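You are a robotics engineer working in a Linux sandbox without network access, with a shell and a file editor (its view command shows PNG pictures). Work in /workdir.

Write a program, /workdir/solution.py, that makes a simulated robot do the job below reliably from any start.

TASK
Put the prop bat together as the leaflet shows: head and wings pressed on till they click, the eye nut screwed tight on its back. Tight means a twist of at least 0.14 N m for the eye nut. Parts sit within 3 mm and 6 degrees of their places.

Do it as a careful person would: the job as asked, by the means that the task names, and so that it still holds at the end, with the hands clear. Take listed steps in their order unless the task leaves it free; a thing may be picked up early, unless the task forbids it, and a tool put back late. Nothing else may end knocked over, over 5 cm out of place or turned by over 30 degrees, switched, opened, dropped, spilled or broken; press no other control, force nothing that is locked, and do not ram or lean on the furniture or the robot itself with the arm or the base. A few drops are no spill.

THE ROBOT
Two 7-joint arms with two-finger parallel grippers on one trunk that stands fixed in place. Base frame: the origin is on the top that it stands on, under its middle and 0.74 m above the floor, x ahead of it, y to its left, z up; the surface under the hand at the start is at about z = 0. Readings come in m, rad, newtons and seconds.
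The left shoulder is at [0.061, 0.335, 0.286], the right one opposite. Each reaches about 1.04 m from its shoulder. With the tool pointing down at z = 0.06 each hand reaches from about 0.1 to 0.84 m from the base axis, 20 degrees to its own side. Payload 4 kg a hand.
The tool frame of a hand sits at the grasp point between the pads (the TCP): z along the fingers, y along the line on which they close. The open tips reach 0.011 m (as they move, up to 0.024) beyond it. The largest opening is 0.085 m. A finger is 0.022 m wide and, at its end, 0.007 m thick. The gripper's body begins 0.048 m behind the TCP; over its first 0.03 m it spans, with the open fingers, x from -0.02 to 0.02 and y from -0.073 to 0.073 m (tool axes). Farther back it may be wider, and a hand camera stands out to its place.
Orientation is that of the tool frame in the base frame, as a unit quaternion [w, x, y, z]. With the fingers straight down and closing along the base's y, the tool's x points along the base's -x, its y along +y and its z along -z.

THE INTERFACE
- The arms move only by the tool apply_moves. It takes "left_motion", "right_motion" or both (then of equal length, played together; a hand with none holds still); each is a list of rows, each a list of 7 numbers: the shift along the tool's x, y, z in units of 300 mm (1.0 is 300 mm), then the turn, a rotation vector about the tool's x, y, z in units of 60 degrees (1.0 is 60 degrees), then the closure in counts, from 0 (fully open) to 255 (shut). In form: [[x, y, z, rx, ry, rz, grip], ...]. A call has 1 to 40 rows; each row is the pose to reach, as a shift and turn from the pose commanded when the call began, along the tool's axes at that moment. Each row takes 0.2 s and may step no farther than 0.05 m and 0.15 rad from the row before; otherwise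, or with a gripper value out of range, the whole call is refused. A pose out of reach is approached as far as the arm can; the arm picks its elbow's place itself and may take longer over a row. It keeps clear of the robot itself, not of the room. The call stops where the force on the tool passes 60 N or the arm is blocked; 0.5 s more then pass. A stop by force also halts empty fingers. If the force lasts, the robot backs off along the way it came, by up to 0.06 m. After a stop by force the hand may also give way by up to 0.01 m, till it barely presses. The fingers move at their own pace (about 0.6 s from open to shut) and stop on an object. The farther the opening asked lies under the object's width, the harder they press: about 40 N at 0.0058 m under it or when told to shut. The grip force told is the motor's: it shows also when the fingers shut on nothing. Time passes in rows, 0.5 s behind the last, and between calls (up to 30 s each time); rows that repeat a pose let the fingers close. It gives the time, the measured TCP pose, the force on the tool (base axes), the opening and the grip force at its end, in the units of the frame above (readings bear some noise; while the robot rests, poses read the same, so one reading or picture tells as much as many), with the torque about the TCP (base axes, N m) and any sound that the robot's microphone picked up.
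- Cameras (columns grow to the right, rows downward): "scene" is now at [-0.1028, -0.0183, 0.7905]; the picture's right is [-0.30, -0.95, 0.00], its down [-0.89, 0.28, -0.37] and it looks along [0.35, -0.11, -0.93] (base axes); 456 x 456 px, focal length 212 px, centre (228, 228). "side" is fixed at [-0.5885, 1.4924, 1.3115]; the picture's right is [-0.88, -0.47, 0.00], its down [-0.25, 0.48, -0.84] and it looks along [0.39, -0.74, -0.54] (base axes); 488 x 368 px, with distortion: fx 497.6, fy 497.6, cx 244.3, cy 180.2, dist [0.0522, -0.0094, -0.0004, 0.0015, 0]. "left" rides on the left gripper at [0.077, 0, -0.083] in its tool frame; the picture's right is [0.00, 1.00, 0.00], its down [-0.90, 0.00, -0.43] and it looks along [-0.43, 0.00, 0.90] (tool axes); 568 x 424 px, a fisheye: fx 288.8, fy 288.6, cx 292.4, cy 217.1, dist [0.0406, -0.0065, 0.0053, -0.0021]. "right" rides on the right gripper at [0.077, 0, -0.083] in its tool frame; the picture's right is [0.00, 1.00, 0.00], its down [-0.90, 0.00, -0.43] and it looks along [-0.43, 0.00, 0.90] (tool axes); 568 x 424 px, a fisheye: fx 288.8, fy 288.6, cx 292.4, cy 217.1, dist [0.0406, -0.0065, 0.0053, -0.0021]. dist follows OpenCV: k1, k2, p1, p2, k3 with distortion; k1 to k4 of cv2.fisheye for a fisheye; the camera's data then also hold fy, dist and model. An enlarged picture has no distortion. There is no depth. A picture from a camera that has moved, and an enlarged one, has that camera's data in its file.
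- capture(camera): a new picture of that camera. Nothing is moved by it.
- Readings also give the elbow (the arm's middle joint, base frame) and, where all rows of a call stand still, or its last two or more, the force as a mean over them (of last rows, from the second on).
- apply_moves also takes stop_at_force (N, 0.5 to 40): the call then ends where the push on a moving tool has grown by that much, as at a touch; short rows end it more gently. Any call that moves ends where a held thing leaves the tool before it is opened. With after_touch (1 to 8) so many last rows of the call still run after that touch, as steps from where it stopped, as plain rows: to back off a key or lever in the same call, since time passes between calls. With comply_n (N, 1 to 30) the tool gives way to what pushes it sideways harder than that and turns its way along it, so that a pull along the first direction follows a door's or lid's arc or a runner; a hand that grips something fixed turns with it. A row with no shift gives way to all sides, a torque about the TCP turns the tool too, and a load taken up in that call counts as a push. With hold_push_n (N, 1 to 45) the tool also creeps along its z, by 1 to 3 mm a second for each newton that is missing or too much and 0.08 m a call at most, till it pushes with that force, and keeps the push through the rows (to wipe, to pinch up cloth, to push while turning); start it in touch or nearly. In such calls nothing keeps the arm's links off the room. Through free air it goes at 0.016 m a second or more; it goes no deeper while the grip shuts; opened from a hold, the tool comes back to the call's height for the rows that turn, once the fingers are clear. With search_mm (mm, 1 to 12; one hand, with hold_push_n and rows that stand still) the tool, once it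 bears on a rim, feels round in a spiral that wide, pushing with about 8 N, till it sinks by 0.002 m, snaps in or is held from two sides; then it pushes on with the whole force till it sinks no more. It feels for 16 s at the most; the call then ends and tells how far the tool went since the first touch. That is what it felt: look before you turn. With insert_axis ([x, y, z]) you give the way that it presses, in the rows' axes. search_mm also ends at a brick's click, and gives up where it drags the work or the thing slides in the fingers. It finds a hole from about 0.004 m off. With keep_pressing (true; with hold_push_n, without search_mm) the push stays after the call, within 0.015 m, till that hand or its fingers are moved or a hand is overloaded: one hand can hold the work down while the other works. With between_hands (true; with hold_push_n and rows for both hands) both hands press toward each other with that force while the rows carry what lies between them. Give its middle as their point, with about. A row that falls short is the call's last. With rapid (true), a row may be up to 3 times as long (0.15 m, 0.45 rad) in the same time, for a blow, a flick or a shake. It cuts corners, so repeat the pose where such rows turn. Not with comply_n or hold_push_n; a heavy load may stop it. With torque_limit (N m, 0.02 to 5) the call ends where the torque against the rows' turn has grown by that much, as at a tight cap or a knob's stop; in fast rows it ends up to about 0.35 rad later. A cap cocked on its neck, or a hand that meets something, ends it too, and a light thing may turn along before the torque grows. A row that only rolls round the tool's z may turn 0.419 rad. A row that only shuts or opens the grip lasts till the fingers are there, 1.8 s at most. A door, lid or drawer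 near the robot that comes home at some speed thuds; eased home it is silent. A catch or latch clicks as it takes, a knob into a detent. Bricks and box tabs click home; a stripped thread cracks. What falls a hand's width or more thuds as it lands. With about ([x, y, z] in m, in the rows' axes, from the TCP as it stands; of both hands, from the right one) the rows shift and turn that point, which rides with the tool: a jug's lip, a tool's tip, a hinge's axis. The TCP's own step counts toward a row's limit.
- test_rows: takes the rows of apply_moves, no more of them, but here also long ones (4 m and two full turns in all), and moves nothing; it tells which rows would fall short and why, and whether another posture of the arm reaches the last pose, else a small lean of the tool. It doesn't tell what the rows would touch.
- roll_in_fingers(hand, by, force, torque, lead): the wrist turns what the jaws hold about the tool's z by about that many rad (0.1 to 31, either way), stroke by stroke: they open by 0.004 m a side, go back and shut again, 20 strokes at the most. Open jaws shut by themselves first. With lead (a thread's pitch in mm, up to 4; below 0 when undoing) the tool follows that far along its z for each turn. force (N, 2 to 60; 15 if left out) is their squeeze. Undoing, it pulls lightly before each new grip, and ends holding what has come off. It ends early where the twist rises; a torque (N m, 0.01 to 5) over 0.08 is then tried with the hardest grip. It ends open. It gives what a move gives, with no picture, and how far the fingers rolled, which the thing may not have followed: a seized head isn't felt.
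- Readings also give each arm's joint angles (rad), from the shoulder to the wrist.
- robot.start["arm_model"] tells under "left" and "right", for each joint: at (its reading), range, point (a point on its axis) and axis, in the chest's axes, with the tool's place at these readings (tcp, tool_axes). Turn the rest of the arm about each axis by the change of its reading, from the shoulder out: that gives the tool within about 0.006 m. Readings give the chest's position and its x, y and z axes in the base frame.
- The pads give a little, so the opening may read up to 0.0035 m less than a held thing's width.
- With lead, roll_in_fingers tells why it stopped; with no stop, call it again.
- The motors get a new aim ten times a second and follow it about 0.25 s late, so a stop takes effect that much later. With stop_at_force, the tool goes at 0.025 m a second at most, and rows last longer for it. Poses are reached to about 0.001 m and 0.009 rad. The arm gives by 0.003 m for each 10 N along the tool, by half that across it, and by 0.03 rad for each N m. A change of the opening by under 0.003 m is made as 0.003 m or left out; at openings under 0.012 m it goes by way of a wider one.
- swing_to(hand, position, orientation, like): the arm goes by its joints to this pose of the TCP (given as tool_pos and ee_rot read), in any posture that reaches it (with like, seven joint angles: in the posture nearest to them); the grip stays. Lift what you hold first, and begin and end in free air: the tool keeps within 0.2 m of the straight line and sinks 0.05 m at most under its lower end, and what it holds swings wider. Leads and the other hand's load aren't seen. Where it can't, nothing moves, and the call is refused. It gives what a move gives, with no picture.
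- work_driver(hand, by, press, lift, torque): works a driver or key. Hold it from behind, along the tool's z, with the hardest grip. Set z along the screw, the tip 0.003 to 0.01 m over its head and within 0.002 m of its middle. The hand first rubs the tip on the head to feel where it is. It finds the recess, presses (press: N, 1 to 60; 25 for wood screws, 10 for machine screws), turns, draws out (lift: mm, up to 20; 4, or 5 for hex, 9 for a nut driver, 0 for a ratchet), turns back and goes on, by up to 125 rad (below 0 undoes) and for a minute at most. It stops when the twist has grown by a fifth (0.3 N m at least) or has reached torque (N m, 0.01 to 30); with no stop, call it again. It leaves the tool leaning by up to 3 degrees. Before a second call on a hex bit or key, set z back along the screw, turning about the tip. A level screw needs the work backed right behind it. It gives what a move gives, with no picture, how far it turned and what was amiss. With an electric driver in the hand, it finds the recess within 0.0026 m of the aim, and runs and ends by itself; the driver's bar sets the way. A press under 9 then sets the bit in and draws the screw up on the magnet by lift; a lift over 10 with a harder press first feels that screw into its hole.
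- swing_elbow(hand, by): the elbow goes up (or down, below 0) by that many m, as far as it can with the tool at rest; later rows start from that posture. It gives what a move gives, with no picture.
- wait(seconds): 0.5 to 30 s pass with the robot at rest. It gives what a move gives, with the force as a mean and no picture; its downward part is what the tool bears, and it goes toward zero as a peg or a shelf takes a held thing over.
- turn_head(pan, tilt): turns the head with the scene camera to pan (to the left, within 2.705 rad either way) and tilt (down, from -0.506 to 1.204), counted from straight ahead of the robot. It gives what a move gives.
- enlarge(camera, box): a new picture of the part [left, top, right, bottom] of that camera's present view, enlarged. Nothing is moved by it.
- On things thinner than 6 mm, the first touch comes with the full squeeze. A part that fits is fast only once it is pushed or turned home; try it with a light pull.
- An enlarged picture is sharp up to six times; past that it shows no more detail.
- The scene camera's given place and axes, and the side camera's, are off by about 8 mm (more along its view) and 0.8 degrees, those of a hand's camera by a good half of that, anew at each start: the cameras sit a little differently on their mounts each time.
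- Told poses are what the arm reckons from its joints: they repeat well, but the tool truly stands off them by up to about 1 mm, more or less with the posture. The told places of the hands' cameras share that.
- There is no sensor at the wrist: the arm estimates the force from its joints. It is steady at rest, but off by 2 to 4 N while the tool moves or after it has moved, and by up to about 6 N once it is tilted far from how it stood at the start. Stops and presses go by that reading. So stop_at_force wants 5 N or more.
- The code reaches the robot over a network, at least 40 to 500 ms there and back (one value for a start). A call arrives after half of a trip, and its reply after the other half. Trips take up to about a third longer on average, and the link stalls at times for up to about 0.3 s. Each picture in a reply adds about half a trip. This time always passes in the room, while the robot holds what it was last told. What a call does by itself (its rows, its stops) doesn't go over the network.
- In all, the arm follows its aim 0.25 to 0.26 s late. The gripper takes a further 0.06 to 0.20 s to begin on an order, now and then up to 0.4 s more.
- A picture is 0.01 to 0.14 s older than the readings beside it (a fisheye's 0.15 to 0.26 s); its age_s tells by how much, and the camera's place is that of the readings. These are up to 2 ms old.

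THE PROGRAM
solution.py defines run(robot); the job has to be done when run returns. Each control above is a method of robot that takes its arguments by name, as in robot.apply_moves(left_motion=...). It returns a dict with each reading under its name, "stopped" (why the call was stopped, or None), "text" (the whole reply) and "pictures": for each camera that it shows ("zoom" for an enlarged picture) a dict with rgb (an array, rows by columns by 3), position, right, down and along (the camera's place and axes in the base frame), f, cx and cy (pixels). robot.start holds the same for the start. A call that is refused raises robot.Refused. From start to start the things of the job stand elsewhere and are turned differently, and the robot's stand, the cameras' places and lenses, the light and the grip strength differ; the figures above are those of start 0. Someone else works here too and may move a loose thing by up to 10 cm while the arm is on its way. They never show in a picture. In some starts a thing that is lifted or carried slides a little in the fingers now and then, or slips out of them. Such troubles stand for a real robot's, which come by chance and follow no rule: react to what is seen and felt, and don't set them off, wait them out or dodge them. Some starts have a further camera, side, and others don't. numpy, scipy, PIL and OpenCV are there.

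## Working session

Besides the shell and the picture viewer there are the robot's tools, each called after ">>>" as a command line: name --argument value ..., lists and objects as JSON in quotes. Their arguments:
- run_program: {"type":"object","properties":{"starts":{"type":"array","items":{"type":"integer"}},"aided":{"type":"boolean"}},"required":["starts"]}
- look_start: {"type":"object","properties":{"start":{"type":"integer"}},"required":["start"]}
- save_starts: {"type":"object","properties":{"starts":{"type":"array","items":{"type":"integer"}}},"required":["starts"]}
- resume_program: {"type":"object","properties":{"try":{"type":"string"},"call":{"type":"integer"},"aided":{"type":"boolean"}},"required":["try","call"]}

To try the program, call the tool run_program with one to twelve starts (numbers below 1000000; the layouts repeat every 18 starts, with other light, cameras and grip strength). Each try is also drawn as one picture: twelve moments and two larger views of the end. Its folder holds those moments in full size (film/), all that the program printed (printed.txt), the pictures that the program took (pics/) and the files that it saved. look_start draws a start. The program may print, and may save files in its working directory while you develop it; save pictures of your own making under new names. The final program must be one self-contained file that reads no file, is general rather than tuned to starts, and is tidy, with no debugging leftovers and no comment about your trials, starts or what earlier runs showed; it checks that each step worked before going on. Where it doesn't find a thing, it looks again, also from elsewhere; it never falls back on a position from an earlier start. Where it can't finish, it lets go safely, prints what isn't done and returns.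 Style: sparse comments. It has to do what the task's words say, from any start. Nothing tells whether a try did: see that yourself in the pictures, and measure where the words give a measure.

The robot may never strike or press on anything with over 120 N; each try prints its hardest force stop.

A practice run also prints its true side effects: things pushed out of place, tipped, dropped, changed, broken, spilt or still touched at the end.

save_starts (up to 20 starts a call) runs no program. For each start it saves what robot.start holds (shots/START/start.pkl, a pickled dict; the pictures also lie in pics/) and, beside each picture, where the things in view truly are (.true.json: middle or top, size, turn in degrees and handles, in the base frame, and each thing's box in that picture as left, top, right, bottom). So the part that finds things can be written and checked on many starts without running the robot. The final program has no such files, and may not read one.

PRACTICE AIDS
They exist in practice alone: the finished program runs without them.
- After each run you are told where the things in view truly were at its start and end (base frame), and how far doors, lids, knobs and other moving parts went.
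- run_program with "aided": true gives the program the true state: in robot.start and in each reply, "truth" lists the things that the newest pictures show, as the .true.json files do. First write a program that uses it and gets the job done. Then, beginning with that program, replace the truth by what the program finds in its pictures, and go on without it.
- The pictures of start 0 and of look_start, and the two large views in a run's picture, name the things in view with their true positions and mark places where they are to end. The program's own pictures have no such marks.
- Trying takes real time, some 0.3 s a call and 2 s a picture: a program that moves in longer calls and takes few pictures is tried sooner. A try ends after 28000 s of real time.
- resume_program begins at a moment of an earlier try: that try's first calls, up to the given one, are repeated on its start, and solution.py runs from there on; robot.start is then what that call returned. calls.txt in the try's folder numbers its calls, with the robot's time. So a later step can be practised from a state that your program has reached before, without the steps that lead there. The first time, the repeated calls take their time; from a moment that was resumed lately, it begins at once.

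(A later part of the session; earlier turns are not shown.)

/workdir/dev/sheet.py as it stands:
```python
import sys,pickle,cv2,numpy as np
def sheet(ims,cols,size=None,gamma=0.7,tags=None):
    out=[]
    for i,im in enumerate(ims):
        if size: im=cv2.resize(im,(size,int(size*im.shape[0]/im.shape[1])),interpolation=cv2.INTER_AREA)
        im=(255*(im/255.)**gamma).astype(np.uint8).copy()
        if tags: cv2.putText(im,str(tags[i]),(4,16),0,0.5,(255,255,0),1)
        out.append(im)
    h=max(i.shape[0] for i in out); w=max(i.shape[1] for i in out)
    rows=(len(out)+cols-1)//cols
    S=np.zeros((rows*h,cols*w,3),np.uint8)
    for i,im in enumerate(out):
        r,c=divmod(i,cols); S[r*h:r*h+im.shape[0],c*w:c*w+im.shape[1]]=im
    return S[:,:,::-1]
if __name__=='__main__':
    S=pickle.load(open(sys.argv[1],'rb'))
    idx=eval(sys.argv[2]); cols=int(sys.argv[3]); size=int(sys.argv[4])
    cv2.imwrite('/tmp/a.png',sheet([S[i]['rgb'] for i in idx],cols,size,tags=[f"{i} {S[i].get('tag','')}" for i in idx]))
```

View /tmp/a.png

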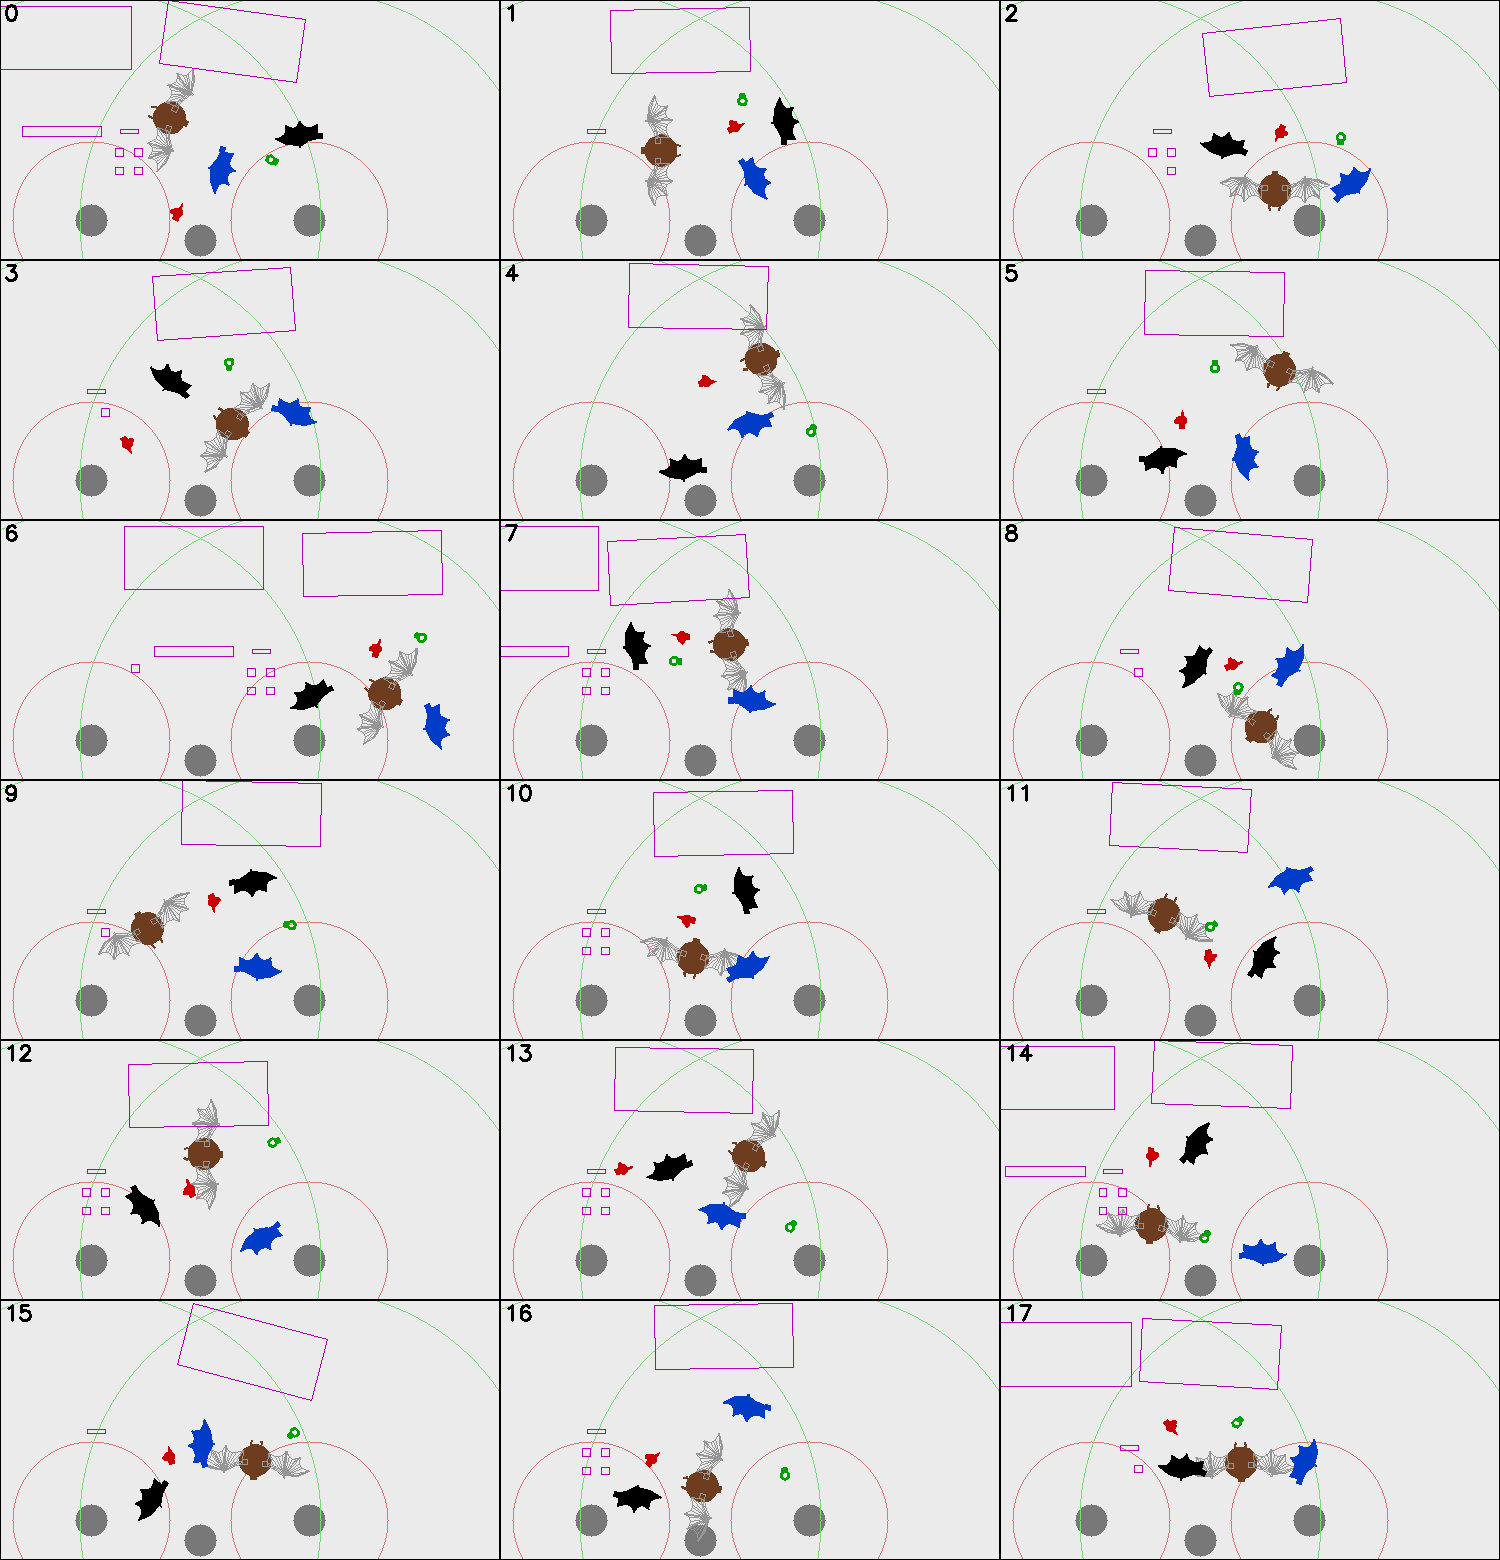

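```bash
cd /workdir && python3 -c "
import pickle,numpy as np
np.set_printoptions(precision=3,suppress=True,linewidth=200)
st=pickle.load(open('shots/0/start.pkl','rb'))
m=st['arm_model']['right']
for k in m: print(k,np.array(m[k]).tolist())
print({k:v for k,v in st['pictures']['right'].items() if k!='rgb'})
"; cut -c1-150 runs/007_start11/printed.txt | head -40; cut -c1-170 runs/008_start1/printed.txt | tail -24; python3 dev/sheet.py runs/005_start11/shots.pkl "range(15)" 6 250
```

```text
at [-0.79011, 0.56496, -1.45997, 1.50011, 0.56112, 1.57115, 2.49181]
range [[-3.05433, 3.05433], [-2.19911, 2.19911], [-3.05433, 3.05433], [0.03491, 2.53073], [-3.05433, 3.05433], [-2.04204, 2.04204], [-3.05433, 3.05433]]
point [[0.06, -0.33, -0.1283], [0.0562, -0.3338, 0.0], [0.1309, -0.4183, 0.1777], [0.2069, -0.494, 0.3588], [0.3697, -0.3637, 0.3623], [0.454, -0.2995, 0.3624], [0.4539, -0.2994, 0.1949]]
axis [[0.0, 0.0, 1.0], [0.7104, 0.7038, 0.0], [-0.3768, 0.3804, -0.8446], [-0.5121, 0.6742, 0.5322], [-0.7965, -0.6046, -0.0006], [-0.6046, 0.7965, 0.0001], [-0.0001, -0.0001, 1.0]]
slides [False, False, False, False, False, False, False]
tcp [0.4539, -0.2993, 0.0529]
tool_axes [[-1.0, 0.0005, -0.0001], [0.0005, 1.0, 0.0002], [0.0001, 0.0001, -1.0]]
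{'position': array([ 0.378, -0.299,  0.422]), 'right': array([-0.   ,  1.   ,  0.001]), 'down': array([ 0.902, -0.   ,  0.431]), 'along': array([ 0.431,  0.001, -0.902]), 'f': 288.8, 'cx': 292.4, 'cy': 217.1, 'fy': 288.6, 'dist': array([ 0.041, -0.006,  0.005, -0.002]), 'model': 'fisheye', 'age_s': 0.155}
[[-0.  1.  0.]
 [ 1.  0.  0.]
 [ 0.  0. -1.]]
swing [-0.01  0.29 -0.    1.78  0.    1.07  2.06] 0.0
[{'name': 'left bat wing', 'centre': [0.424, -0.277, 0.008], 'size': [0.079, 0.143, 0.016], 'yaw': 28.0, 'tilt': 0, 'foot_top_z': [0.0, 0.016]}]
down 25.0 [ 456.8 -330.9   29.9] F [-1.4, 0.0, 0.3] T [-0.14, -0.3, -0.19] gap 0.0324 0.1 q7 2.035 
shut 26.1 [ 456.8 -330.9   29.7] F [-1.1, -0.1, 0.4] T [-0.15, -0.26, -0.19] gap 0.016 36.0 q7 2.035 
up 28.1 [ 456.6 -330.3  179.8] F [-0.8, -0.9, -2.4] T [-0.11, -0.32, -0.18] gap 0.016 35.7 q7 2.03 
swing [ 1.04  0.51  0.    1.58 -0.    1.05 -3.  ] 0.0
hover 45.4 [301.1  83.  101.4] F [-0.1, -0.5, -0.6] T [-0.1, -0.19, 0.04] gap 0.016 35.3 q7 -2.848 
[{'name': 'bat body', 'centre': [0.323, 0.11, 0.042], 'size': [0.119, 0.096, 0.083], 'yaw': 158.0, 'tilt': 0, 'foot_top_z': [0.0, 0.083]}, {'name': 'l
cmd 10 47.0 [301.3  83.1  97.3] F [-0.1, 0.6, -0.6] T [-0.14, -0.19, 0.25] gap 0.016 35.6 q7 -2.847 
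cmd 9 48.1 [301.3  83.1  96.2] F [0.2, -0.3, 0.6] T [-0.01, -0.13, 0.2] gap 0.016 35.7 q7 -2.845 
cmd 8 49.3 [301.3  83.1  95.1] F [0.6, -0.8, 0.7] T [0.11, -0.04, 0.11] gap 0.016 35.7 q7 -2.845 
cmd 7 50.4 [301.3  83.   94.2] F [1.2, -1.4, 0.2] T [0.18, 0.02, 0.17] gap 0.016 36.2 q7 -2.845 
cmd 6 51.5 [301.1  83.   92.9] F [-0.1, -1.1, 0.4] T [0.14, -0.14, 0.17] gap 0.016 36.1 q7 -2.843 
cmd 5 52.6 [301.1  83.   92.9] F [-0.2, -1.4, 4.9] T [-0.02, -0.03, 0.01] gap 0.016 35.9 q7 -2.819 
cmd 4 53.7 [301.1  83.   92.9] F [-0.2, -1.4, 4.6] T [0.04, -0.04, 0.0] gap 0.016 35.8 q7 -2.819 
cmd 3 54.8 [301.2  83.1  92.9] F [-0.2, -1.4, 5.7] T [0.02, -0.03, 0.02] gap 0.016 35.8 q7 -2.819 
cmd 2 55.9 [301.5  83.2  91.6] F [-0.1, -1.5, 5.4] T [-0.04, 0.01, 0.03] gap 0.016 35.8 q7 -2.819 
cmd 1 57.0 [301.6  83.2  90.9] F [-0.4, -0.9, 5.8] T [-0.13, -0.05, 0.0] gap 0.016 35.8 q7 -2.819 
cmd 0 58.0 [301.6  83.2  90.8] F [-0.5, -1.1, 6.7] T [-0.16, -0.03, -0.01] gap 0.016 35.7 q7 -2.819 
short 0.0045 [0.301 0.083 0.086] , tilt: [-0.086, 1.124]
cmd -1 59.1 [301.6  83.2  90.7] F [-1.0, -1.5, 8.5] T [-0.18, -0.04, -0.01] gap 0.016 35.9 q7 -2.819 
short 0.0052 [0.301 0.083 0.085] , tilt: [-0.086, 1.124]
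cmd -2 60.2 [301.7  83.   90.4] F [-2.2, -2.7, 17.5] T [-0.23, 0.02, -0.06] gap 0.016 36.2 q7 -2.819 
short 0.0041 [0.301 0.083 0.084] , tilt: [-0.086, 1.124]
cmd -3 61.4 [301.7  83.6  88.3] F [-2.4, -4.8, 25.9] T [-0.27, -0.01, -0.08] gap 0.016 35.9 q7 -2.817 
short 0.0041 [0.301 0.083 0.083] , tilt: [-0.086, 1.124]
heard: snap
cmd -4 62.5 [301.8  83.8  87.2] F [-4.5, -5.4, 32.4] T [-0.27, -0.24, -0.16] gap 0.016 36.0 q7 -2.813 heard: snap
[{'name': 'bat body', 'centre': [0.323, 0.11, 0.042], 'size': [0.119, 0.096, 0.083], 'yaw': 158.0, 'tilt': 0, 'foot_top_z': [0.0, 0.083]}, {'name': 'l
relax 63.9 [301.8  84.   86.4] F [-4.2, -3.9, 31.7] T [-0.26, -0.23, -0.16] gap 0.016 35.5 q7 -2.812 
open 65.9 [301.4  83.2  86.2] F [-0.7, -0.4, -0.7] T [0.0, -0.12, -0.06] gap 0.0281 0.0 q7 -2.81 
short 0.0176 [0.302 0.084 0.147] , tilt: [-0.086, 1.124]
[{'name': 'bat body', 'centre': [0.322, 0.109, 0.042], 'size': [0.119, 0.096, 0.083], 'yaw': 158.0, 'tilt': 0, 'foot_top_z': [0.0, 0.083]}, {'name': '
down 36.1 [327.8 -95.   37.6] F [-1.1, 2.1, -0.9] T [-0.2, -0.11, 0.11] gap 0.0522 0.1 q7 -1.518 
shut 37.7 [327.9 -95.   37.8] F [-1.1, 2.0, -0.5] T [-0.18, -0.09, 0.1] gap 0.0374 28.9 q7 -1.518 
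   truth bat head [0.324, -0.097, 0.025] 22.0 0
   truth bat body [0.272, 0.119, 0.042] 90.0 0
hover 44.3 [271.3 178.8 104. ] F [0.8, 0.2, -0.4] T [0.1, 0.17, -0.08] gap 0.0374 28.4 q7 -1.211 
   truth bat head [0.272, 0.174, 0.091] 90.0 0
   truth bat body [0.272, 0.119, 0.042] 90.0 0
[0.272      0.17939859 0.09000092] [0.272  0.175  0.0773]
cmd 10 45.7 [271.5 179.2 100.1] F [0.3, 0.9, -0.8] T [0.01, 0.12, -0.01] gap 0.0374 28.7 q7 -1.211 
cmd 8 46.8 [271.6 179.9  99.4] F [0.0, 0.2, -0.3] T [0.02, 0.14, -0.09] gap 0.0374 28.6 q7 -1.211 
cmd 6 47.9 [271.7 179.8  97.8] F [0.6, 2.7, 1.1] T [0.02, -0.08, -0.09] gap 0.0374 29.1 q7 -1.213 
cmd 4 49.1 [271.8 179.6  97. ] F [0.6, 2.7, 2.3] T [0.01, -0.01, -0.12] gap 0.0374 28.8 q7 -1.213 
cmd 2 50.2 [271.7 179.9  96. ] F [0.1, 1.9, 4.8] T [-0.09, -0.06, -0.09] gap 0.0374 28.6 q7 -1.213 
cmd 0 51.4 [271.6 180.2  95.6] F [0.3, 1.2, 5.8] T [-0.14, -0.11, -0.06] gap 0.0374 28.9 q7 -1.213 
cmd -2 52.5 [271.8 180.1  94.5] F [-1.0, 1.0, 9.5] T [-0.24, 0.06, -0.1] gap 0.0374 28.5 q7 -1.215 
cmd -4 53.6 [271.8 180.1  93.9] F [-1.0, 0.0, 12.1] T [-0.27, 0.0, -0.05] gap 0.0374 28.8 q7 -1.213 
cmd -6 54.8 [271.8 180.2  93.5] F [-0.7, -0.3, 12.6] T [-0.31, -0.01, -0.04] gap 0.0374 28.8 q7 -1.215 
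cmd -8 55.9 [271.8 180.1  89.8] F [-0.5, 1.8, 10.6] T [-0.42, -0.05, -0.04] gap 0.0374 28.5 q7 -1.215 heard: snap
   truth bat head [0.272, 0.176, 0.077] 90.0 0
   truth bat body [0.272, 0.119, 0.042] 90.0 0
relax 57.3 [271.6 179.9  90. ] F [0.5, 5.1, -2.2] T [-0.15, -0.18, 0.02] gap 0.0374 28.7 q7 -1.213 
open 58.5 [271.3 178.8  90.7] F [-1.1, 1.4, -0.9] T [-0.03, -0.27, -0.12] gap 0.0451 0.1 q7 -1.213 
   truth bat head [0.272, 0.175, 0.077] 90.0 0
   truth bat body [0.272, 0.119, 0.042] 90.0 0
```

View /tmp/a.png

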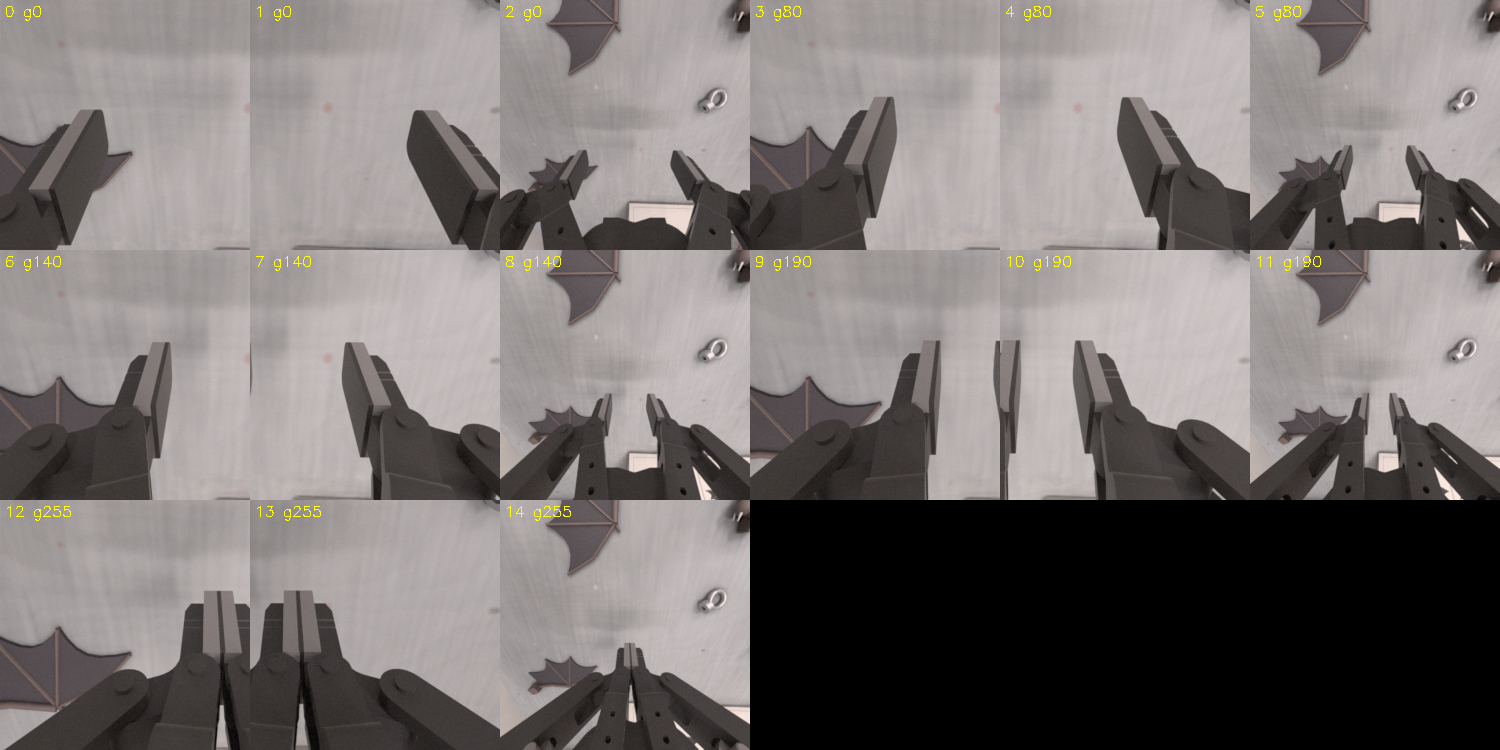

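```bash
cd /workdir && df -h . | tail -1; ls runs/005_start11/pics | head; cat runs/005_start11/pics/$(ls runs/005_start11/pics | grep zoom.json | head -1); head -8 runs/005_start11/calls.txt | cut -c1-200; du -sh runs; grep -h "short\|reach" runs/*/printed.txt | cut -c1-330 | sort | uniq | head -20
```

```text
/dev/vda        252G  1.7G   80G   3% /
000_left.json
000_left.png
000_right.json
000_right.png
000_scene.json
000_scene.png
000_side.json
000_side.png
006_zoom.json
006_zoom.png
{"position": [0.2538, -0.1508, 0.1625], "right": [-0.0021, 1.0, -0.0013], "down": [0.9027, 0.0026, 0.4303], "along": [0.4303, -0.0003, -0.9027], "f": 685.0, "cx": 469.9, "cy": 124.6, "age_s": 0.225}1 5.0 s apply_moves
2 7.6 s apply_moves
3 9.8 s apply_moves
4 11.2 s apply_moves
5 11.3 s enlarge
6 11.6 s enlarge
7 11.9 s enlarge
8 13.7 s apply_moves
278M	runs
[0.07, 0, 0.03] right hand would fall short: row 2, 3, 4 (row 2: the arm would meet the robot's body; short by 0.028 m and 0.0 rad; no clear posture reaches the last pose from here; it does with the tool turned by [-0.524, 0.0, 0.0] rad about the base axes) ['stopped', 'right hand would fall short', 'pictures']
[0.19, -0.03, 0.03] right hand would fall short: row 2, 3 (row 2: the arm would meet the robot's body; short by 0.051 m and 0.122 rad; another posture of the arm reaches the last pose) ['stopped', 'right hand would fall short', 'pictures']
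[0.2, -0.3, 0.03] right hand would fall short: row 2, 3 (row 2: joint 4 at its end (1 is at the shoulder); short by 0.026 m and 0.0 rad; no clear posture reaches the last pose from here; it does with the tool turned by [-0.524, 0.0, 0.0] rad about the base axes) ['stopped', 'right hand would fall short', 'pictures']
[0.3, 0.5, 0.03] right hand would fall short: row 3, 4, 5, 6, 7 (row 3: joint 6, 7 at its end (1 is at the shoulder); short by 0.062 m and 0.0 rad; no clear posture reaches the last pose from here) ['stopped', 'right hand would fall short', 'pictures']
[0.33, -0.15, 0.03] every row is in reach ['stopped', 'every row is in reach', 'pictures']
[0.33, -0.15, 0.03] right hand would fall short: row 2, 3, 4, 5, 6 (row 2: joint 6, 7 at its end (1 is at the shoulder); short by 0.007 m and 0.122 rad; another posture of the arm reaches the last pose) ['stopped', 'right hand would fall short', 'pictures']
short 0.0041 [0.301 0.083 0.083] , tilt: [-0.086, 1.124]
short 0.0041 [0.301 0.083 0.084] , tilt: [-0.086, 1.124]
short 0.0045 [0.301 0.083 0.086] , tilt: [-0.086, 1.124]
short 0.0052 [0.301 0.083 0.085] , tilt: [-0.086, 1.124]
short 0.0176 [0.302 0.084 0.147] , tilt: [-0.086, 1.124]
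short 0.0276 [ 0.143 -0.036  0.08 ] , tilt: [-0.086, 1.124]
short 0.0583 [ 0.192 -0.064  0.077] , tilt: [-0.086, 1.124]
short 0.058821998575480296 time_s: 13.2
short 0.059508616980574566 time_s: 11.9
short 0.0882 [ 0.275 -0.076  0.071] , tilt: [-0.086, 1.124]
short 0.1084 [ 0.246 -0.056  0.071] , tilt: [-0.086, 1.124]
short 0.10890003184034718 time_s: 68.3
short 0.10898599800553282 time_s: 67.0
short 0.1154 [ 0.193 -0.076  0.08 ] , tilt: [-0.086, 1.124]
```

```bash
mkdir -p /workdir/src && cd /workdir && cat > src/a_math.py <<'EOF'
"""Assembles the prop bat: head, left wing, right wing, eye nut."""
import cv2
import numpy as np
from numpy.linalg import inv, norm
from scipy import ndimage
from scipy.spatial import ConvexHull
from scipy.spatial.transform import Rotation

MM = 1e-3
DEG = np.pi / 180
UP = np.array([0.0, 0.0, 1.0])


class Setback(Exception):
    """A step did not work out and may be tried again."""


# ---------------------------------------------------------------- poses

def pose(at=(0, 0, 0), turn=(0, 0, 0)):
    T = np.eye(4)
    T[:3, :3] = Rotation.from_rotvec(turn).as_matrix()
    T[:3, 3] = at
    return T


def frame(x, y, z, at):
    T = np.eye(4)
    T[:3, :3] = Rotation.from_matrix(np.column_stack([x, y, z])).as_matrix()
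    T[:3, 3] = at
    return T


def flat(x, y, yaw, z=0.0):
    return pose((x, y, z), (0, 0, yaw))


def raised(T, dz):
    return pose((0, 0, dz)) @ T


def carry(T, points):
    return points @ np.swapaxes(T[..., :3, :3], -1, -2) + T[..., None, :3, 3]


def turn_of(T):
    return Rotation.from_matrix(T[..., :3, :3]).as_rotvec()


def yaw_of(T):
    return np.arctan2(T[1, 0], T[0, 0])


def wrap(angle):
    return (angle + np.pi) % (2 * np.pi) - np.pi


def unit(v):
    return np.asarray(v, float) / norm(v)


def apart(A, B):
    return norm(A[:3, 3] - B[:3, 3]), norm(turn_of(inv(A) @ B))


def blend(A, B, share):
    D = inv(A) @ B
    return A @ pose(D[:3, 3] * share, turn_of(D) * share)


FINGERS_DOWN = pose(turn=(np.pi, 0, 0))
EOF
cat > dev/rec.py <<'EOF'

# ---- development only: records every call
import pickle as _pickle
class Rec:
    def __init__(s, r):
        s.__dict__['r'] = r; s.__dict__['log'] = []
    def __getattr__(s, n):
        v = getattr(s.r, n)
        if n in ('start', 'Refused'): return v
        def f(**kw):
            try: o = v(**kw)
            except s.r.Refused as e:
                s.log.append((n, kw, {'refused': str(e)})); raise
            s.log.append((n, kw, o)); return o
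        return f
    def dump(s):
        _pickle.dump((s.r.start, s.log), open('log.pkl', 'wb'))
EOF
cat > dev/d1.py <<'EOF'

class Arm:
    def __init__(s, robot, side):
        s.robot=robot; s.side=side; s.last=robot.start; s.count=0; s.base=np.array([0.06,0.33 if side=='left' else -0.33])
    @property
    def pose(s):
        w,x,y,z=s.last[s.side+'_ee_rot']; return pose(s.last[s.side+'_tool_pos'],Rotation.from_quat([x,y,z,w]).as_rotvec())
    def coords(s,T):
        d=T[:2,3]-s.base; az=np.arctan2(d[1],d[0]); L=pose(turn=(0,0,-az))@T; a=L[:3,2]
        ax=np.cross(-UP,a); tilt=ax/(norm(ax)+1e-12)*np.arccos(np.clip(-a[2],-1,1))
        return np.array([az,norm(d),T[2,3],tilt[0],tilt[1],yaw_of(pose(turn=-tilt)@L)])
    def build(s,c):
        return flat(*s.base,c[0])@pose((c[1],0,c[2]),(c[3],c[4],0))@flat(0,0,c[5])@FINGERS_DOWN
    def route(s,B):
        a=s.coords(s.pose); b=s.coords(B); q7=s.last[s.side+'_joint angles'][6]; a[5]=q7+wrap(a[5]-q7)
        d=b-a; n=int(max(1,np.ceil((abs(d[0])*max(a[1],b[1])+norm(d[1:3]))/0.045),np.ceil((abs(d[0]+d[5])+norm(d[3:5]))/0.13)))
        return [s.build(a+d*k/n) for k in range(1,n+1)]
    def rows(s,path):
        A=inv(s.pose); return [[*map(float,(A@T)[:3,3]/0.3),*map(float,turn_of(A@T)/(np.pi/3)),s.count] for T in path]
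    def go(s,B,test=False):
        path=s.route(B)
        if test:
            t=s.robot.test_rows(**{s.side+'_motion':s.rows(path[::-2][::-1])})['text']
            if 'every row' not in t: print(t); return False
        while path:
            s.last=s.robot.apply_moves(**{s.side+'_motion':s.rows(path[:18] if len(path)>18 else path+path[-1:])}); path=path[18:]
            if 'short' in s.last['text'] or s.last['stopped']: print('SHORT',s.last['text'][-300:]); return False
        print(s.side,np.round(B[:3,3],2),np.round(s.coords(B),2),s.last[s.side+'_joint angles'],np.round(apart(B,s.pose),4))
        return True
    def grip(s,c):
        s.count=c; s.last=s.robot.apply_moves(**{s.side+'_motion':[[0]*6+[c]]}); s.last=s.robot.apply_moves(**{s.side+'_motion':[[0]*6+[c]]})
def run(robot):
    robot=Rec(robot); R=Arm(robot,'right'); L=Arm(robot,'left')
    down=lambda x,y,z,h: flat(x,y,h,z)@FINGERS_DOWN
    body=[t for t in robot.start['truth'] if t['name']=='bat body']
    for A in (L,R): A.go(raised(A.pose,0.40-A.pose[2,3]))
    park=lambda A:A.go(A.build([np.sign(A.base[1])*1.4,0.33,0.40,0,0,0]))
    park(L)
    for A,sg,ys in ((R,1,(-0.70,-0.45,-0.20)),(L,-1,(0.55,0.30,0.05))):
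        for y in ys:
            A.go(down(0.33,y,0.40,-sg*np.pi/2)); o=robot.capture(camera=A.side); robot.enlarge(camera=A.side,box=[130,50,450,250])
            body+=[t for t in o['truth'] if t['name']=='bat body']
        for c,boxes in ((0,([110,260,230,380],[360,260,480,380])),(170,([232,240,352,360],))):
            A.grip(c)
            for b in boxes: robot.enlarge(camera=A.side,box=b)
        A.grip(0)
        c=np.array(body[-1]['centre'])
        if 0.22<norm(c[:2]-A.base)<0.62:
            az=np.arctan2(*(c[:2]-A.base)[::-1])
            for tw,z in ((-2.2,0.2),(-1.1,0.3),(0,0.2),(1.1,0.3),(2.2,0.2)):
                h=az+tw; off=0.077-(z+0.083-0.04)*np.tan(0.30); T=down(c[0]-off*np.cos(h),c[1]-off*np.sin(h),z,h)
                if A.go(T,True): w=int(22/(z+0.043)); robot.enlarge(camera=A.side,box=[292-w,175-w,292+w,175+w])
            A.go(raised(A.pose,0.40-A.pose[2,3]))
        park(A)
    robot.dump()
EOF
cat src/a_math.py dev/rec.py dev/d1.py > solution.py
```

```text
(no output)
```

>>> run_program --starts '[18]' --aided true

```text
start 18: the program ran to its end; ended at 60 s after 57 calls; force stops 0; side effects: none; picture: runs/016_start18/film.png
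truly, at the start (base frame, m): bat body middle [0.372, 0.096, 0.042], turned -109.0 degrees; bat head middle [0.088, 0.071, 0.016], turned 66.0 degrees; left bat wing middle [0.212, -0.065, 0.008], turned 85.0 degrees; right bat wing middle [0.322, -0.298, 0.008], turned 179.0 degrees; eye nut middle [0.244, -0.215, 0.006], turned 155.0 degrees; small headstone middle [0.33, 0.215, 0.044], turned -90.0 degrees; finial middle [0.267, 0.187, 0.024], turned 90.0 degrees; finial middle [0.211, 0.187, 0.024], turned 90.0 degrees; finial middle [0.267, 0.245, 0.024], turned 90.0 degrees; bat leaflet middle [0.603, -0.098, 0.133], turned -98.0 degrees; finial middle [0.211, 0.245, 0.024], turned 90.0 degrees
truly, at the end (base frame, m): bat body middle [0.372, 0.096, 0.042], turned -109.0 degrees; bat head middle [0.088, 0.071, 0.016], turned 66.0 degrees; left bat wing middle [0.212, -0.065, 0.008], turned 85.0 degrees; right bat wing middle [0.322, -0.298, 0.008], turned 179.0 degrees; eye nut middle [0.244, -0.215, 0.006], turned 155.0 degrees; small headstone middle [0.33, 0.215, 0.044], turned -90.0 degrees; finial middle [0.267, 0.187, 0.024], turned 90.0 degrees; finial middle [0.267, 0.245, 0.024], turned 90.0 degrees; finial middle [0.211, 0.187, 0.024], turned 90.0 degrees; finial middle [0.211, 0.245, 0.024], turned 90.0 degrees; bat leaflet middle [0.603, -0.098, 0.133], turned -98.0 degrees
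5  0.3   0.4   0.    0.   -2.02] [2.178, 0.208, 2.056, 1.62, -0.185, 1.621, -1.689] [0.0006 0.    ]
right [ 0.12 -0.66  0.4 ] [-1.4   0.33  0.4  -0.   -0.   -0.  ] [1.241, -0.024, 2.704, 1.539, 0.009, 1.58, 0.059] [0.0005 0.003 ]
SHORT ght_joint angles: [1.243, -0.024, 2.702, 1.539, 0.009, 1.58, 0.058]
right_elbow: [0.0739, -0.343, 0.7069]
left joints allow a turn about the tool's z of: [0.0, -6.283]
chest position: [-0.0, -0.0, 0.2858]
chest axes: [[1.0, 0.0, 0.0], [0.0, 1.0, 0.0], [0.0, 0.0, 1.0]]
head pan, tilt: [-0.321, 1.114]
SHORT ght_joint angles: [1.243, -0.024, 2.702, 1.539, 0.009, 1.58, 0.058]
right_elbow: [0.0739, -0.343, 0.7069]
left joints allow a turn about the tool's z of: [0.0, -6.283]
chest position: [-0.0, -0.0, 0.2858]
chest axes: [[1.0, 0.0, 0.0], [0.0, 1.0, 0.0], [0.0, 0.0, 1.0]]
head pan, tilt: [-0.321, 1.114]
left [0.33 0.05 0.4 ] [-0.8   0.39  0.4   0.   -0.    2.37] [0.052, 0.85, -1.972, 1.339, 0.883, 2.019, 3.004] [0.001  0.0063]
left hand would fall short: row 2, 3, 4, 5, 6, 7, 8, 9, 10, 11, 12, 13 (row 2: joint 6, 7 at its end (1 is at the shoulder); short by 0.011 m and 0.262 rad; another posture of the arm reaches the last pose)
left hand would fall short: row 1, 2, 3, 4, 5, 6, 7, 8, 9, 10, 11, 12, 13 (row 1: joint 6, 7 at its end (1 is at the shoulder); short by 0.004 m and 0.14 rad; another posture of the arm reaches the last pose)
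left hand would fall short: row 1, 2, 3, 4, 5, 6, 7, 8, 9 (row 1: joint 6, 7 at its end (1 is at the shoulder); short by 0.011 m and 0.122 rad; another posture of the arm reaches the last pose)
left hand would fall short: row 2, 3, 4, 5 (row 2: joint 6, 7 at its end (1 is at the shoulder); short by 0.031 m and 0.262 rad; another posture of the arm reaches the last pose)
left [0.37 0.09 0.2 ] [-0.65  0.39  0.2   0.   -0.    2.2 ] [-0.138, 1.176, -1.862, 1.826, 1.107, 1.73, 2.937] [0.0011 0.0065]
SHORT ht_joint angles: [1.243, -0.024, 2.702, 1.539, 0.009, 1.578, 0.058]
right_elbow: [0.0739, -0.343, 0.7069]
left joints allow a turn about the tool's z of: [0.0, -6.283]
chest position: [-0.0, -0.0, 0.2858]
chest axes: [[1.0, 0.0, 0.0], [0.0, 1.0, 0.0], [0.0, 0.0, 1.0]]
head pan, tilt: [-0.321, 1.114]
SHORT ght_joint angles: [1.243, -0.024, 2.702, 1.539, 0.009, 1.58, 0.058]
right_elbow: [0.0739, -0.343, 0.7069]
left joints allow a turn about the tool's z of: [0.0, -6.283]
chest position: [-0.0, -0.0, 0.2858]
chest axes: [[1.0, 0.0, 0.0], [0.0, 1.0, 0.0], [0.0, 0.0, 1.0]]
head pan, tilt: [-0.321, 1.114]
```

```bash
cd /workdir && cut -c1-220 runs/016_start18/printed.txt | grep -v "^chest\|^head pan\|^right_elbow" | head -40; cat > dev/lg.py <<'EOF'
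import pickle,glob,sys
def load(run):
    d=glob.glob(f'/workdir/runs/{int(run):03d}_*')[0]
    return pickle.load(open(d+'/log.pkl','rb'))
EOF
python3 -c "
import sys; sys.path.insert(0,'dev')
from lg import *
st,L=load(16)
for n,kw,o in L:
    if n=='apply_moves' and 'short' in o['text']: print(o['text'][:200]); print([k for k in o]); break
"
```

```text
SHORT ght_joint angles: [2.073, -0.518, 1.274, 1.71, 0.492, 1.593, 2.311]
left joints allow a turn about the tool's z of: [0.0, -6.283]
right [ 0.37 -0.27  0.4 ] [ 0.2   0.32  0.4   0.   -0.    2.94] [2.075, -0.49, 1.244, 1.573, 0.466, 1.719, 2.344] [0.0006 0.    ]
SHORT ht_joint angles: [2.075, -0.489, 1.244, 1.573, 0.466, 1.719, 2.344]
left joints allow a turn about the tool's z of: [0.0, -6.283]
right [ 0.33 -0.7   0.4 ] [-0.94  0.46  0.4  -0.    0.   -0.63] [1.824, -0.38, 2.601, 1.141, 0.197, 1.672, -0.738] [0.0004 0.008 ]
right [ 0.33 -0.45  0.4 ] [-0.42  0.3   0.4  -0.    0.   -1.15] [1.972, 0.089, 2.541, 1.628, -0.054, 1.581, -1.002] [0.0005 0.0063]
right [ 0.33 -0.2   0.4 ] [ 0.45  0.3   0.4   0.    0.   -2.02] [2.178, 0.208, 2.053, 1.621, -0.185, 1.62, -1.693] [0.0006 0.004 ]
right hand would fall short: row 6, 7 (row 6: the arm would meet the other arm; short by 0.049 m and 0.035 rad; no clear posture reaches the last pose from here; it does with the tool turned by [-0.244, -0.471, 0.0] rad 
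right hand would fall short: row 5, 6 (row 5: the arm would meet the other arm; short by 0.025 m and 0.105 rad; no clear posture reaches the last pose from here; it does with the tool turned by [0.035, 0.262, 0.0] rad ab
right hand would fall short: row 8, 9, 10 (row 8: the arm would meet the other arm; short by 0.028 m and 0.192 rad; no clear posture reaches the last pose from here; it does with the tool turned by [0.314, 0.419, 0.0] ra
right hand would fall short: row 10, 11, 12, 13, 14 (row 10: the arm would meet the other arm; short by 0.01 m and 0.105 rad; no clear posture reaches the last pose from here; it does with the tool turned by [0.157, 0.48
right hand would fall short: row 13, 14, 15, 16, 17, 18, 19 (row 13: joint 6, 7 at its end (1 is at the shoulder); short by 0.005 m and 1.326 rad; no clear posture reaches the last pose from here; it does with the tool t
right [ 0.33 -0.2   0.4 ] [ 0.45  0.3   0.4   0.    0.   -2.02] [2.178, 0.208, 2.056, 1.62, -0.185, 1.621, -1.689] [0.0006 0.    ]
right [ 0.12 -0.66  0.4 ] [-1.4   0.33  0.4  -0.   -0.   -0.  ] [1.241, -0.024, 2.704, 1.539, 0.009, 1.58, 0.059] [0.0005 0.003 ]
SHORT ght_joint angles: [1.243, -0.024, 2.702, 1.539, 0.009, 1.58, 0.058]
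left joints allow a turn about the tool's z of: [0.0, -6.283]
SHORT ght_joint angles: [1.243, -0.024, 2.702, 1.539, 0.009, 1.58, 0.058]
left joints allow a turn about the tool's z of: [0.0, -6.283]
left [0.33 0.05 0.4 ] [-0.8   0.39  0.4   0.   -0.    2.37] [0.052, 0.85, -1.972, 1.339, 0.883, 2.019, 3.004] [0.001  0.0063]
left hand would fall short: row 2, 3, 4, 5, 6, 7, 8, 9, 10, 11, 12, 13 (row 2: joint 6, 7 at its end (1 is at the shoulder); short by 0.011 m and 0.262 rad; another posture of the arm reaches the last pose)
left hand would fall short: row 1, 2, 3, 4, 5, 6, 7, 8, 9, 10, 11, 12, 13 (row 1: joint 6, 7 at its end (1 is at the shoulder); short by 0.004 m and 0.14 rad; another posture of the arm reaches the last pose)
left hand would fall short: row 1, 2, 3, 4, 5, 6, 7, 8, 9 (row 1: joint 6, 7 at its end (1 is at the shoulder); short by 0.011 m and 0.122 rad; another posture of the arm reaches the last pose)
left hand would fall short: row 2, 3, 4, 5 (row 2: joint 6, 7 at its end (1 is at the shoulder); short by 0.031 m and 0.262 rad; another posture of the arm reaches the last pose)
left [0.37 0.09 0.2 ] [-0.65  0.39  0.2   0.   -0.    2.2 ] [-0.138, 1.176, -1.862, 1.826, 1.107, 1.73, 2.937] [0.0011 0.0065]
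SHORT ht_joint angles: [1.243, -0.024, 2.702, 1.539, 0.009, 1.578, 0.058]
left joints allow a turn about the tool's z of: [0.0, -6.283]
SHORT ght_joint angles: [1.243, -0.024, 2.702, 1.539, 0.009, 1.58, 0.058]
left joints allow a turn about the tool's z of: [0.0, -6.283]
time_s: 3.8
left_tool_pos: [0.3639, 0.0928, 0.3616]
left_ee_rot: [0.004, 0.73, 0.684, 0.001]
left_force: [1.0, 0.3, 1.5]
left_torque: [0.0, 0.12, 0.11]
left_finger_gap: 0.0852
left_gripper_force: 0.1

['stopped', 'text', 'time_s', 'left_tool_pos', 'left_ee_rot', 'left_force', 'left_torque', 'left_finger_gap', 'left_gripper_force', 'left_joint angles', 'left_elbow', 'left hand out of reach, approached as far as the arm can', 'right_tool_pos', 'right_ee_rot', 'right_force', 'right_torque', 'right_finger_gap', 'right_gripper_force', 'right_joint angles', 'right_elbow', "left joints allow a turn about the tool's z of", 'chest position', 'chest axes', 'head pan, tilt', 'truth', 'pictures']
```

```bash
cd /workdir && python3 -c "
import sys,pickle; sys.path.insert(0,'dev')
from lg import *
for s in range(18):
    st=pickle.load(open(f'shots/{s}/start.pkl','rb')); print(s,st['left_joint angles'],st['left_ee_rot'],st['right_joint angles'],st['right_ee_rot'])
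st,L=load(16)
print(st['text'])
for n,kw,o in L[:8]:
    if n=='apply_moves': print(list(kw),len(list(kw.values())[0]),o['left_tool_pos'],o['left_joint angles'],[ (k,o[k]) for k in o if 'reach' in k])
"; cat runs/016_start18/calls.txt | head -5
```

```text
0 [0.244, 0.447, -0.485, 1.457, 0.211, 1.29, 2.395] [0.0, 0.0, 1.0, 0.0] [-0.791, 0.565, -1.459, 1.499, 0.56, 1.571, 2.492] [0.0, 0.0, 1.0, 0.0]
1 [0.503, 0.419, -0.171, 1.131, 0.07, 1.597, 2.485] [0.0, 0.0, 1.0, 0.0] [2.018, -0.677, 1.321, 1.679, 0.654, 1.639, 2.431] [0.001, 0.001, 1.0, 0.0]
2 [0.796, 0.583, 0.103, 0.873, -0.058, 1.686, 2.426] [0.0, 0.0, 1.0, 0.0] [-0.382, 0.407, 0.414, 1.4, -0.162, 1.368, -2.34] [0.0, -0.002, 1.0, 0.0]
3 [0.375, 0.405, -0.333, 1.176, 0.127, 1.58, 2.461] [0.0, 0.0, 1.0, -0.001] [-0.812, 0.637, -1.527, 1.58, 0.639, 1.536, 2.412] [0.001, 0.0, 1.0, 0.0]
4 [0.794, 0.614, 0.059, 0.796, -0.035, 1.731, 2.389] [0.0, 0.0, 1.0, 0.0] [0.206, 0.464, 0.885, 1.347, -0.354, 1.492, -2.491] [0.0, 0.0, 1.0, 0.0]
5 [0.428, 0.436, -0.312, 1.121, 0.131, 1.604, 2.433] [0.0, -0.001, 1.0, 0.0] [1.908, -0.705, 1.326, 1.848, 0.682, 1.513, 2.44] [0.001, 0.001, 1.0, 0.0]
6 [0.635, 0.876, -0.278, 0.63, 0.213, 1.653, 2.342] [0.0, -0.001, 1.0, 0.0] [-0.031, 0.113, 0.545, 1.66, -0.059, 1.384, -2.557] [0.0, -0.001, 1.0, 0.0]
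7 [-0.239, 0.23, -0.71, 1.679, 0.157, 1.29, 2.641] [0.0, 0.0, 1.0, 0.0] [-0.049, 0.34, -0.73, 1.4, 0.225, 1.485, 2.47] [0.0, 0.0, 1.0, 0.001]
8 [0.611, 0.553, -0.22, 0.92, 0.115, 1.679, 2.354] [0.0, -0.001, 1.0, 0.0] [-0.052, 0.112, 0.579, 1.606, -0.061, 1.443, -2.505] [-0.001, 0.0, 1.0, 0.0]
9 [0.543, 0.38, -0.054, 1.194, 0.021, 1.564, 2.548] [0.001, -0.001, 1.0, -0.001] [-0.684, 0.689, -1.442, 1.604, 0.688, 1.463, 2.334] [0.001, 0.0, 1.0, 0.0]
10 [-0.038, 0.382, -0.759, 1.449, 0.264, 1.415, 2.416] [0.0, -0.001, 1.0, 0.0] [-0.588, 0.353, -1.288, 1.496, 0.339, 1.543, 2.45] [0.0, 0.0, 1.0, 0.001]
11 [0.405, 0.426, -0.33, 1.138, 0.133, 1.599, 2.436] [-0.001, -0.001, 1.0, 0.0] [0.812, 0.461, 1.314, 1.6, -0.449, 1.429, -2.599] [0.001, -0.001, 1.0, 0.0]
12 [-0.052, 0.337, -0.719, 1.438, 0.222, 1.447, 2.475] [0.0, -0.001, 1.0, 0.0] [-0.632, 0.578, -1.321, 1.497, 0.559, 1.496, 2.452] [0.0, 0.0, 1.0, 0.0]
13 [0.176, 0.424, -0.52, 1.52, 0.216, 1.255, 2.416] [0.0, -0.001, 1.0, 0.0] [-0.749, 0.609, -1.459, 1.534, 0.609, 1.536, 2.429] [0.002, 0.001, 1.0, -0.001]
14 [2.25, -0.705, 1.449, 1.614, 0.7, 1.614, 2.34] [0.001, -0.001, 1.0, 0.0] [0.386, 0.202, -0.342, 1.541, 0.068, 1.408, 2.409] [0.0, 0.0, 1.0, 0.0]
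15 [0.508, 0.424, -0.171, 1.122, 0.07, 1.6, 2.48] [0.0, 0.0, 1.0, 0.0] [1.979, -0.55, 1.18, 1.756, 0.503, 1.611, 2.306] [0.0, -0.001, 1.0, 0.001]
16 [0.068, 0.316, -0.548, 1.447, 0.164, 1.424, 2.524] [0.0, 0.0, 1.0, 0.0] [-0.145, 0.326, -0.78, 1.534, 0.232, 1.375, 2.489] [0.0, -0.001, 1.0, 0.0]
17 [0.323, 0.641, -0.403, 1.026, 0.237, 1.518, 2.473] [0.0, -0.001, 1.0, 0.0] [0.162, 0.595, 0.864, 1.333, -0.447, 1.41, -2.456] [0.0, -0.001, 1.0, 0.0]
time_s: 0.0
left_tool_pos: [0.365, 0.0928, 0.3494]
left_ee_rot: [0.001, 0.0, 1.0, 0.0]
left_force: [0.0, 0.0, 0.0]
left_torque: [0.0, 0.0, 0.0]
left_finger_gap: 0.0852
left_gripper_force: 0.0
left_joint angles: [0.436, 0.19, -0.276, 1.517, 0.054, 1.44, 2.426]
left_elbow: [0.133, 0.302, 0.6989]
right_tool_pos: [0.3744, -0.267, 0.3551]
right_ee_rot: [0.0, 0.001, 1.0, 0.001]
right_force: [0.0, 0.0, 0.0]
right_torque: [0.0, 0.0, 0.0]
right_finger_gap: 0.0852
right_gripper_force: 0.1
right_joint angles: [2.073, -0.518, 1.274, 1.71, 0.492, 1.593, 2.311]
right_elbow: [0.1669, -0.503, 0.6539]
chest position: [-0.0, -0.0, 0.2858]
chest axes: [[1.0, 0.0, 0.0], [0.0, 1.0, 0.0], [0.0, 0.0, 1.0]]
head pan, tilt: [-0.321, 1.114]
['left_motion'] 18 [0.3639, 0.0928, 0.3616] [-0.063, 0.99, -2.084, 1.475, 0.97, 2.047, 3.06] [('left hand out of reach, approached as far as the arm can', 'row 14 (row 14: joint 6, 7 at its end (1 is at the shoulder); short by 0.003 m and 0.157 rad)')]
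['right_motion'] 2 [0.3636, 0.0927, 0.3617] [-0.063, 0.988, -2.082, 1.475, 0.97, 2.047, 3.06] []
['left_motion'] 18 [0.3648, 0.0966, 0.3606] [-0.075, 0.993, -2.087, 1.482, 0.97, 2.047, 3.063] [('left hand out of reach, approached as far as the arm can', 'row 1 (row 1: joint 6, 7 at its end (1 is at the shoulder); short by 0.036 m and 0.017 rad)')]
['right_motion'] 18 [0.3648, 0.0965, 0.3606] [-0.073, 0.991, -2.087, 1.482, 0.97, 2.047, 3.063] []
['right_motion'] 18 [0.3648, 0.0965, 0.3606] [-0.073, 0.991, -2.087, 1.482, 0.97, 2.047, 3.063] []
['right_motion'] 2 [0.3648, 0.0964, 0.3606] [-0.073, 0.991, -2.087, 1.482, 0.97, 2.047, 3.063] []
1 3.8 s apply_moves
2 5.0 s apply_moves
3 6.0 s apply_moves
4 10.3 s apply_moves
5 14.7 s apply_moves
```

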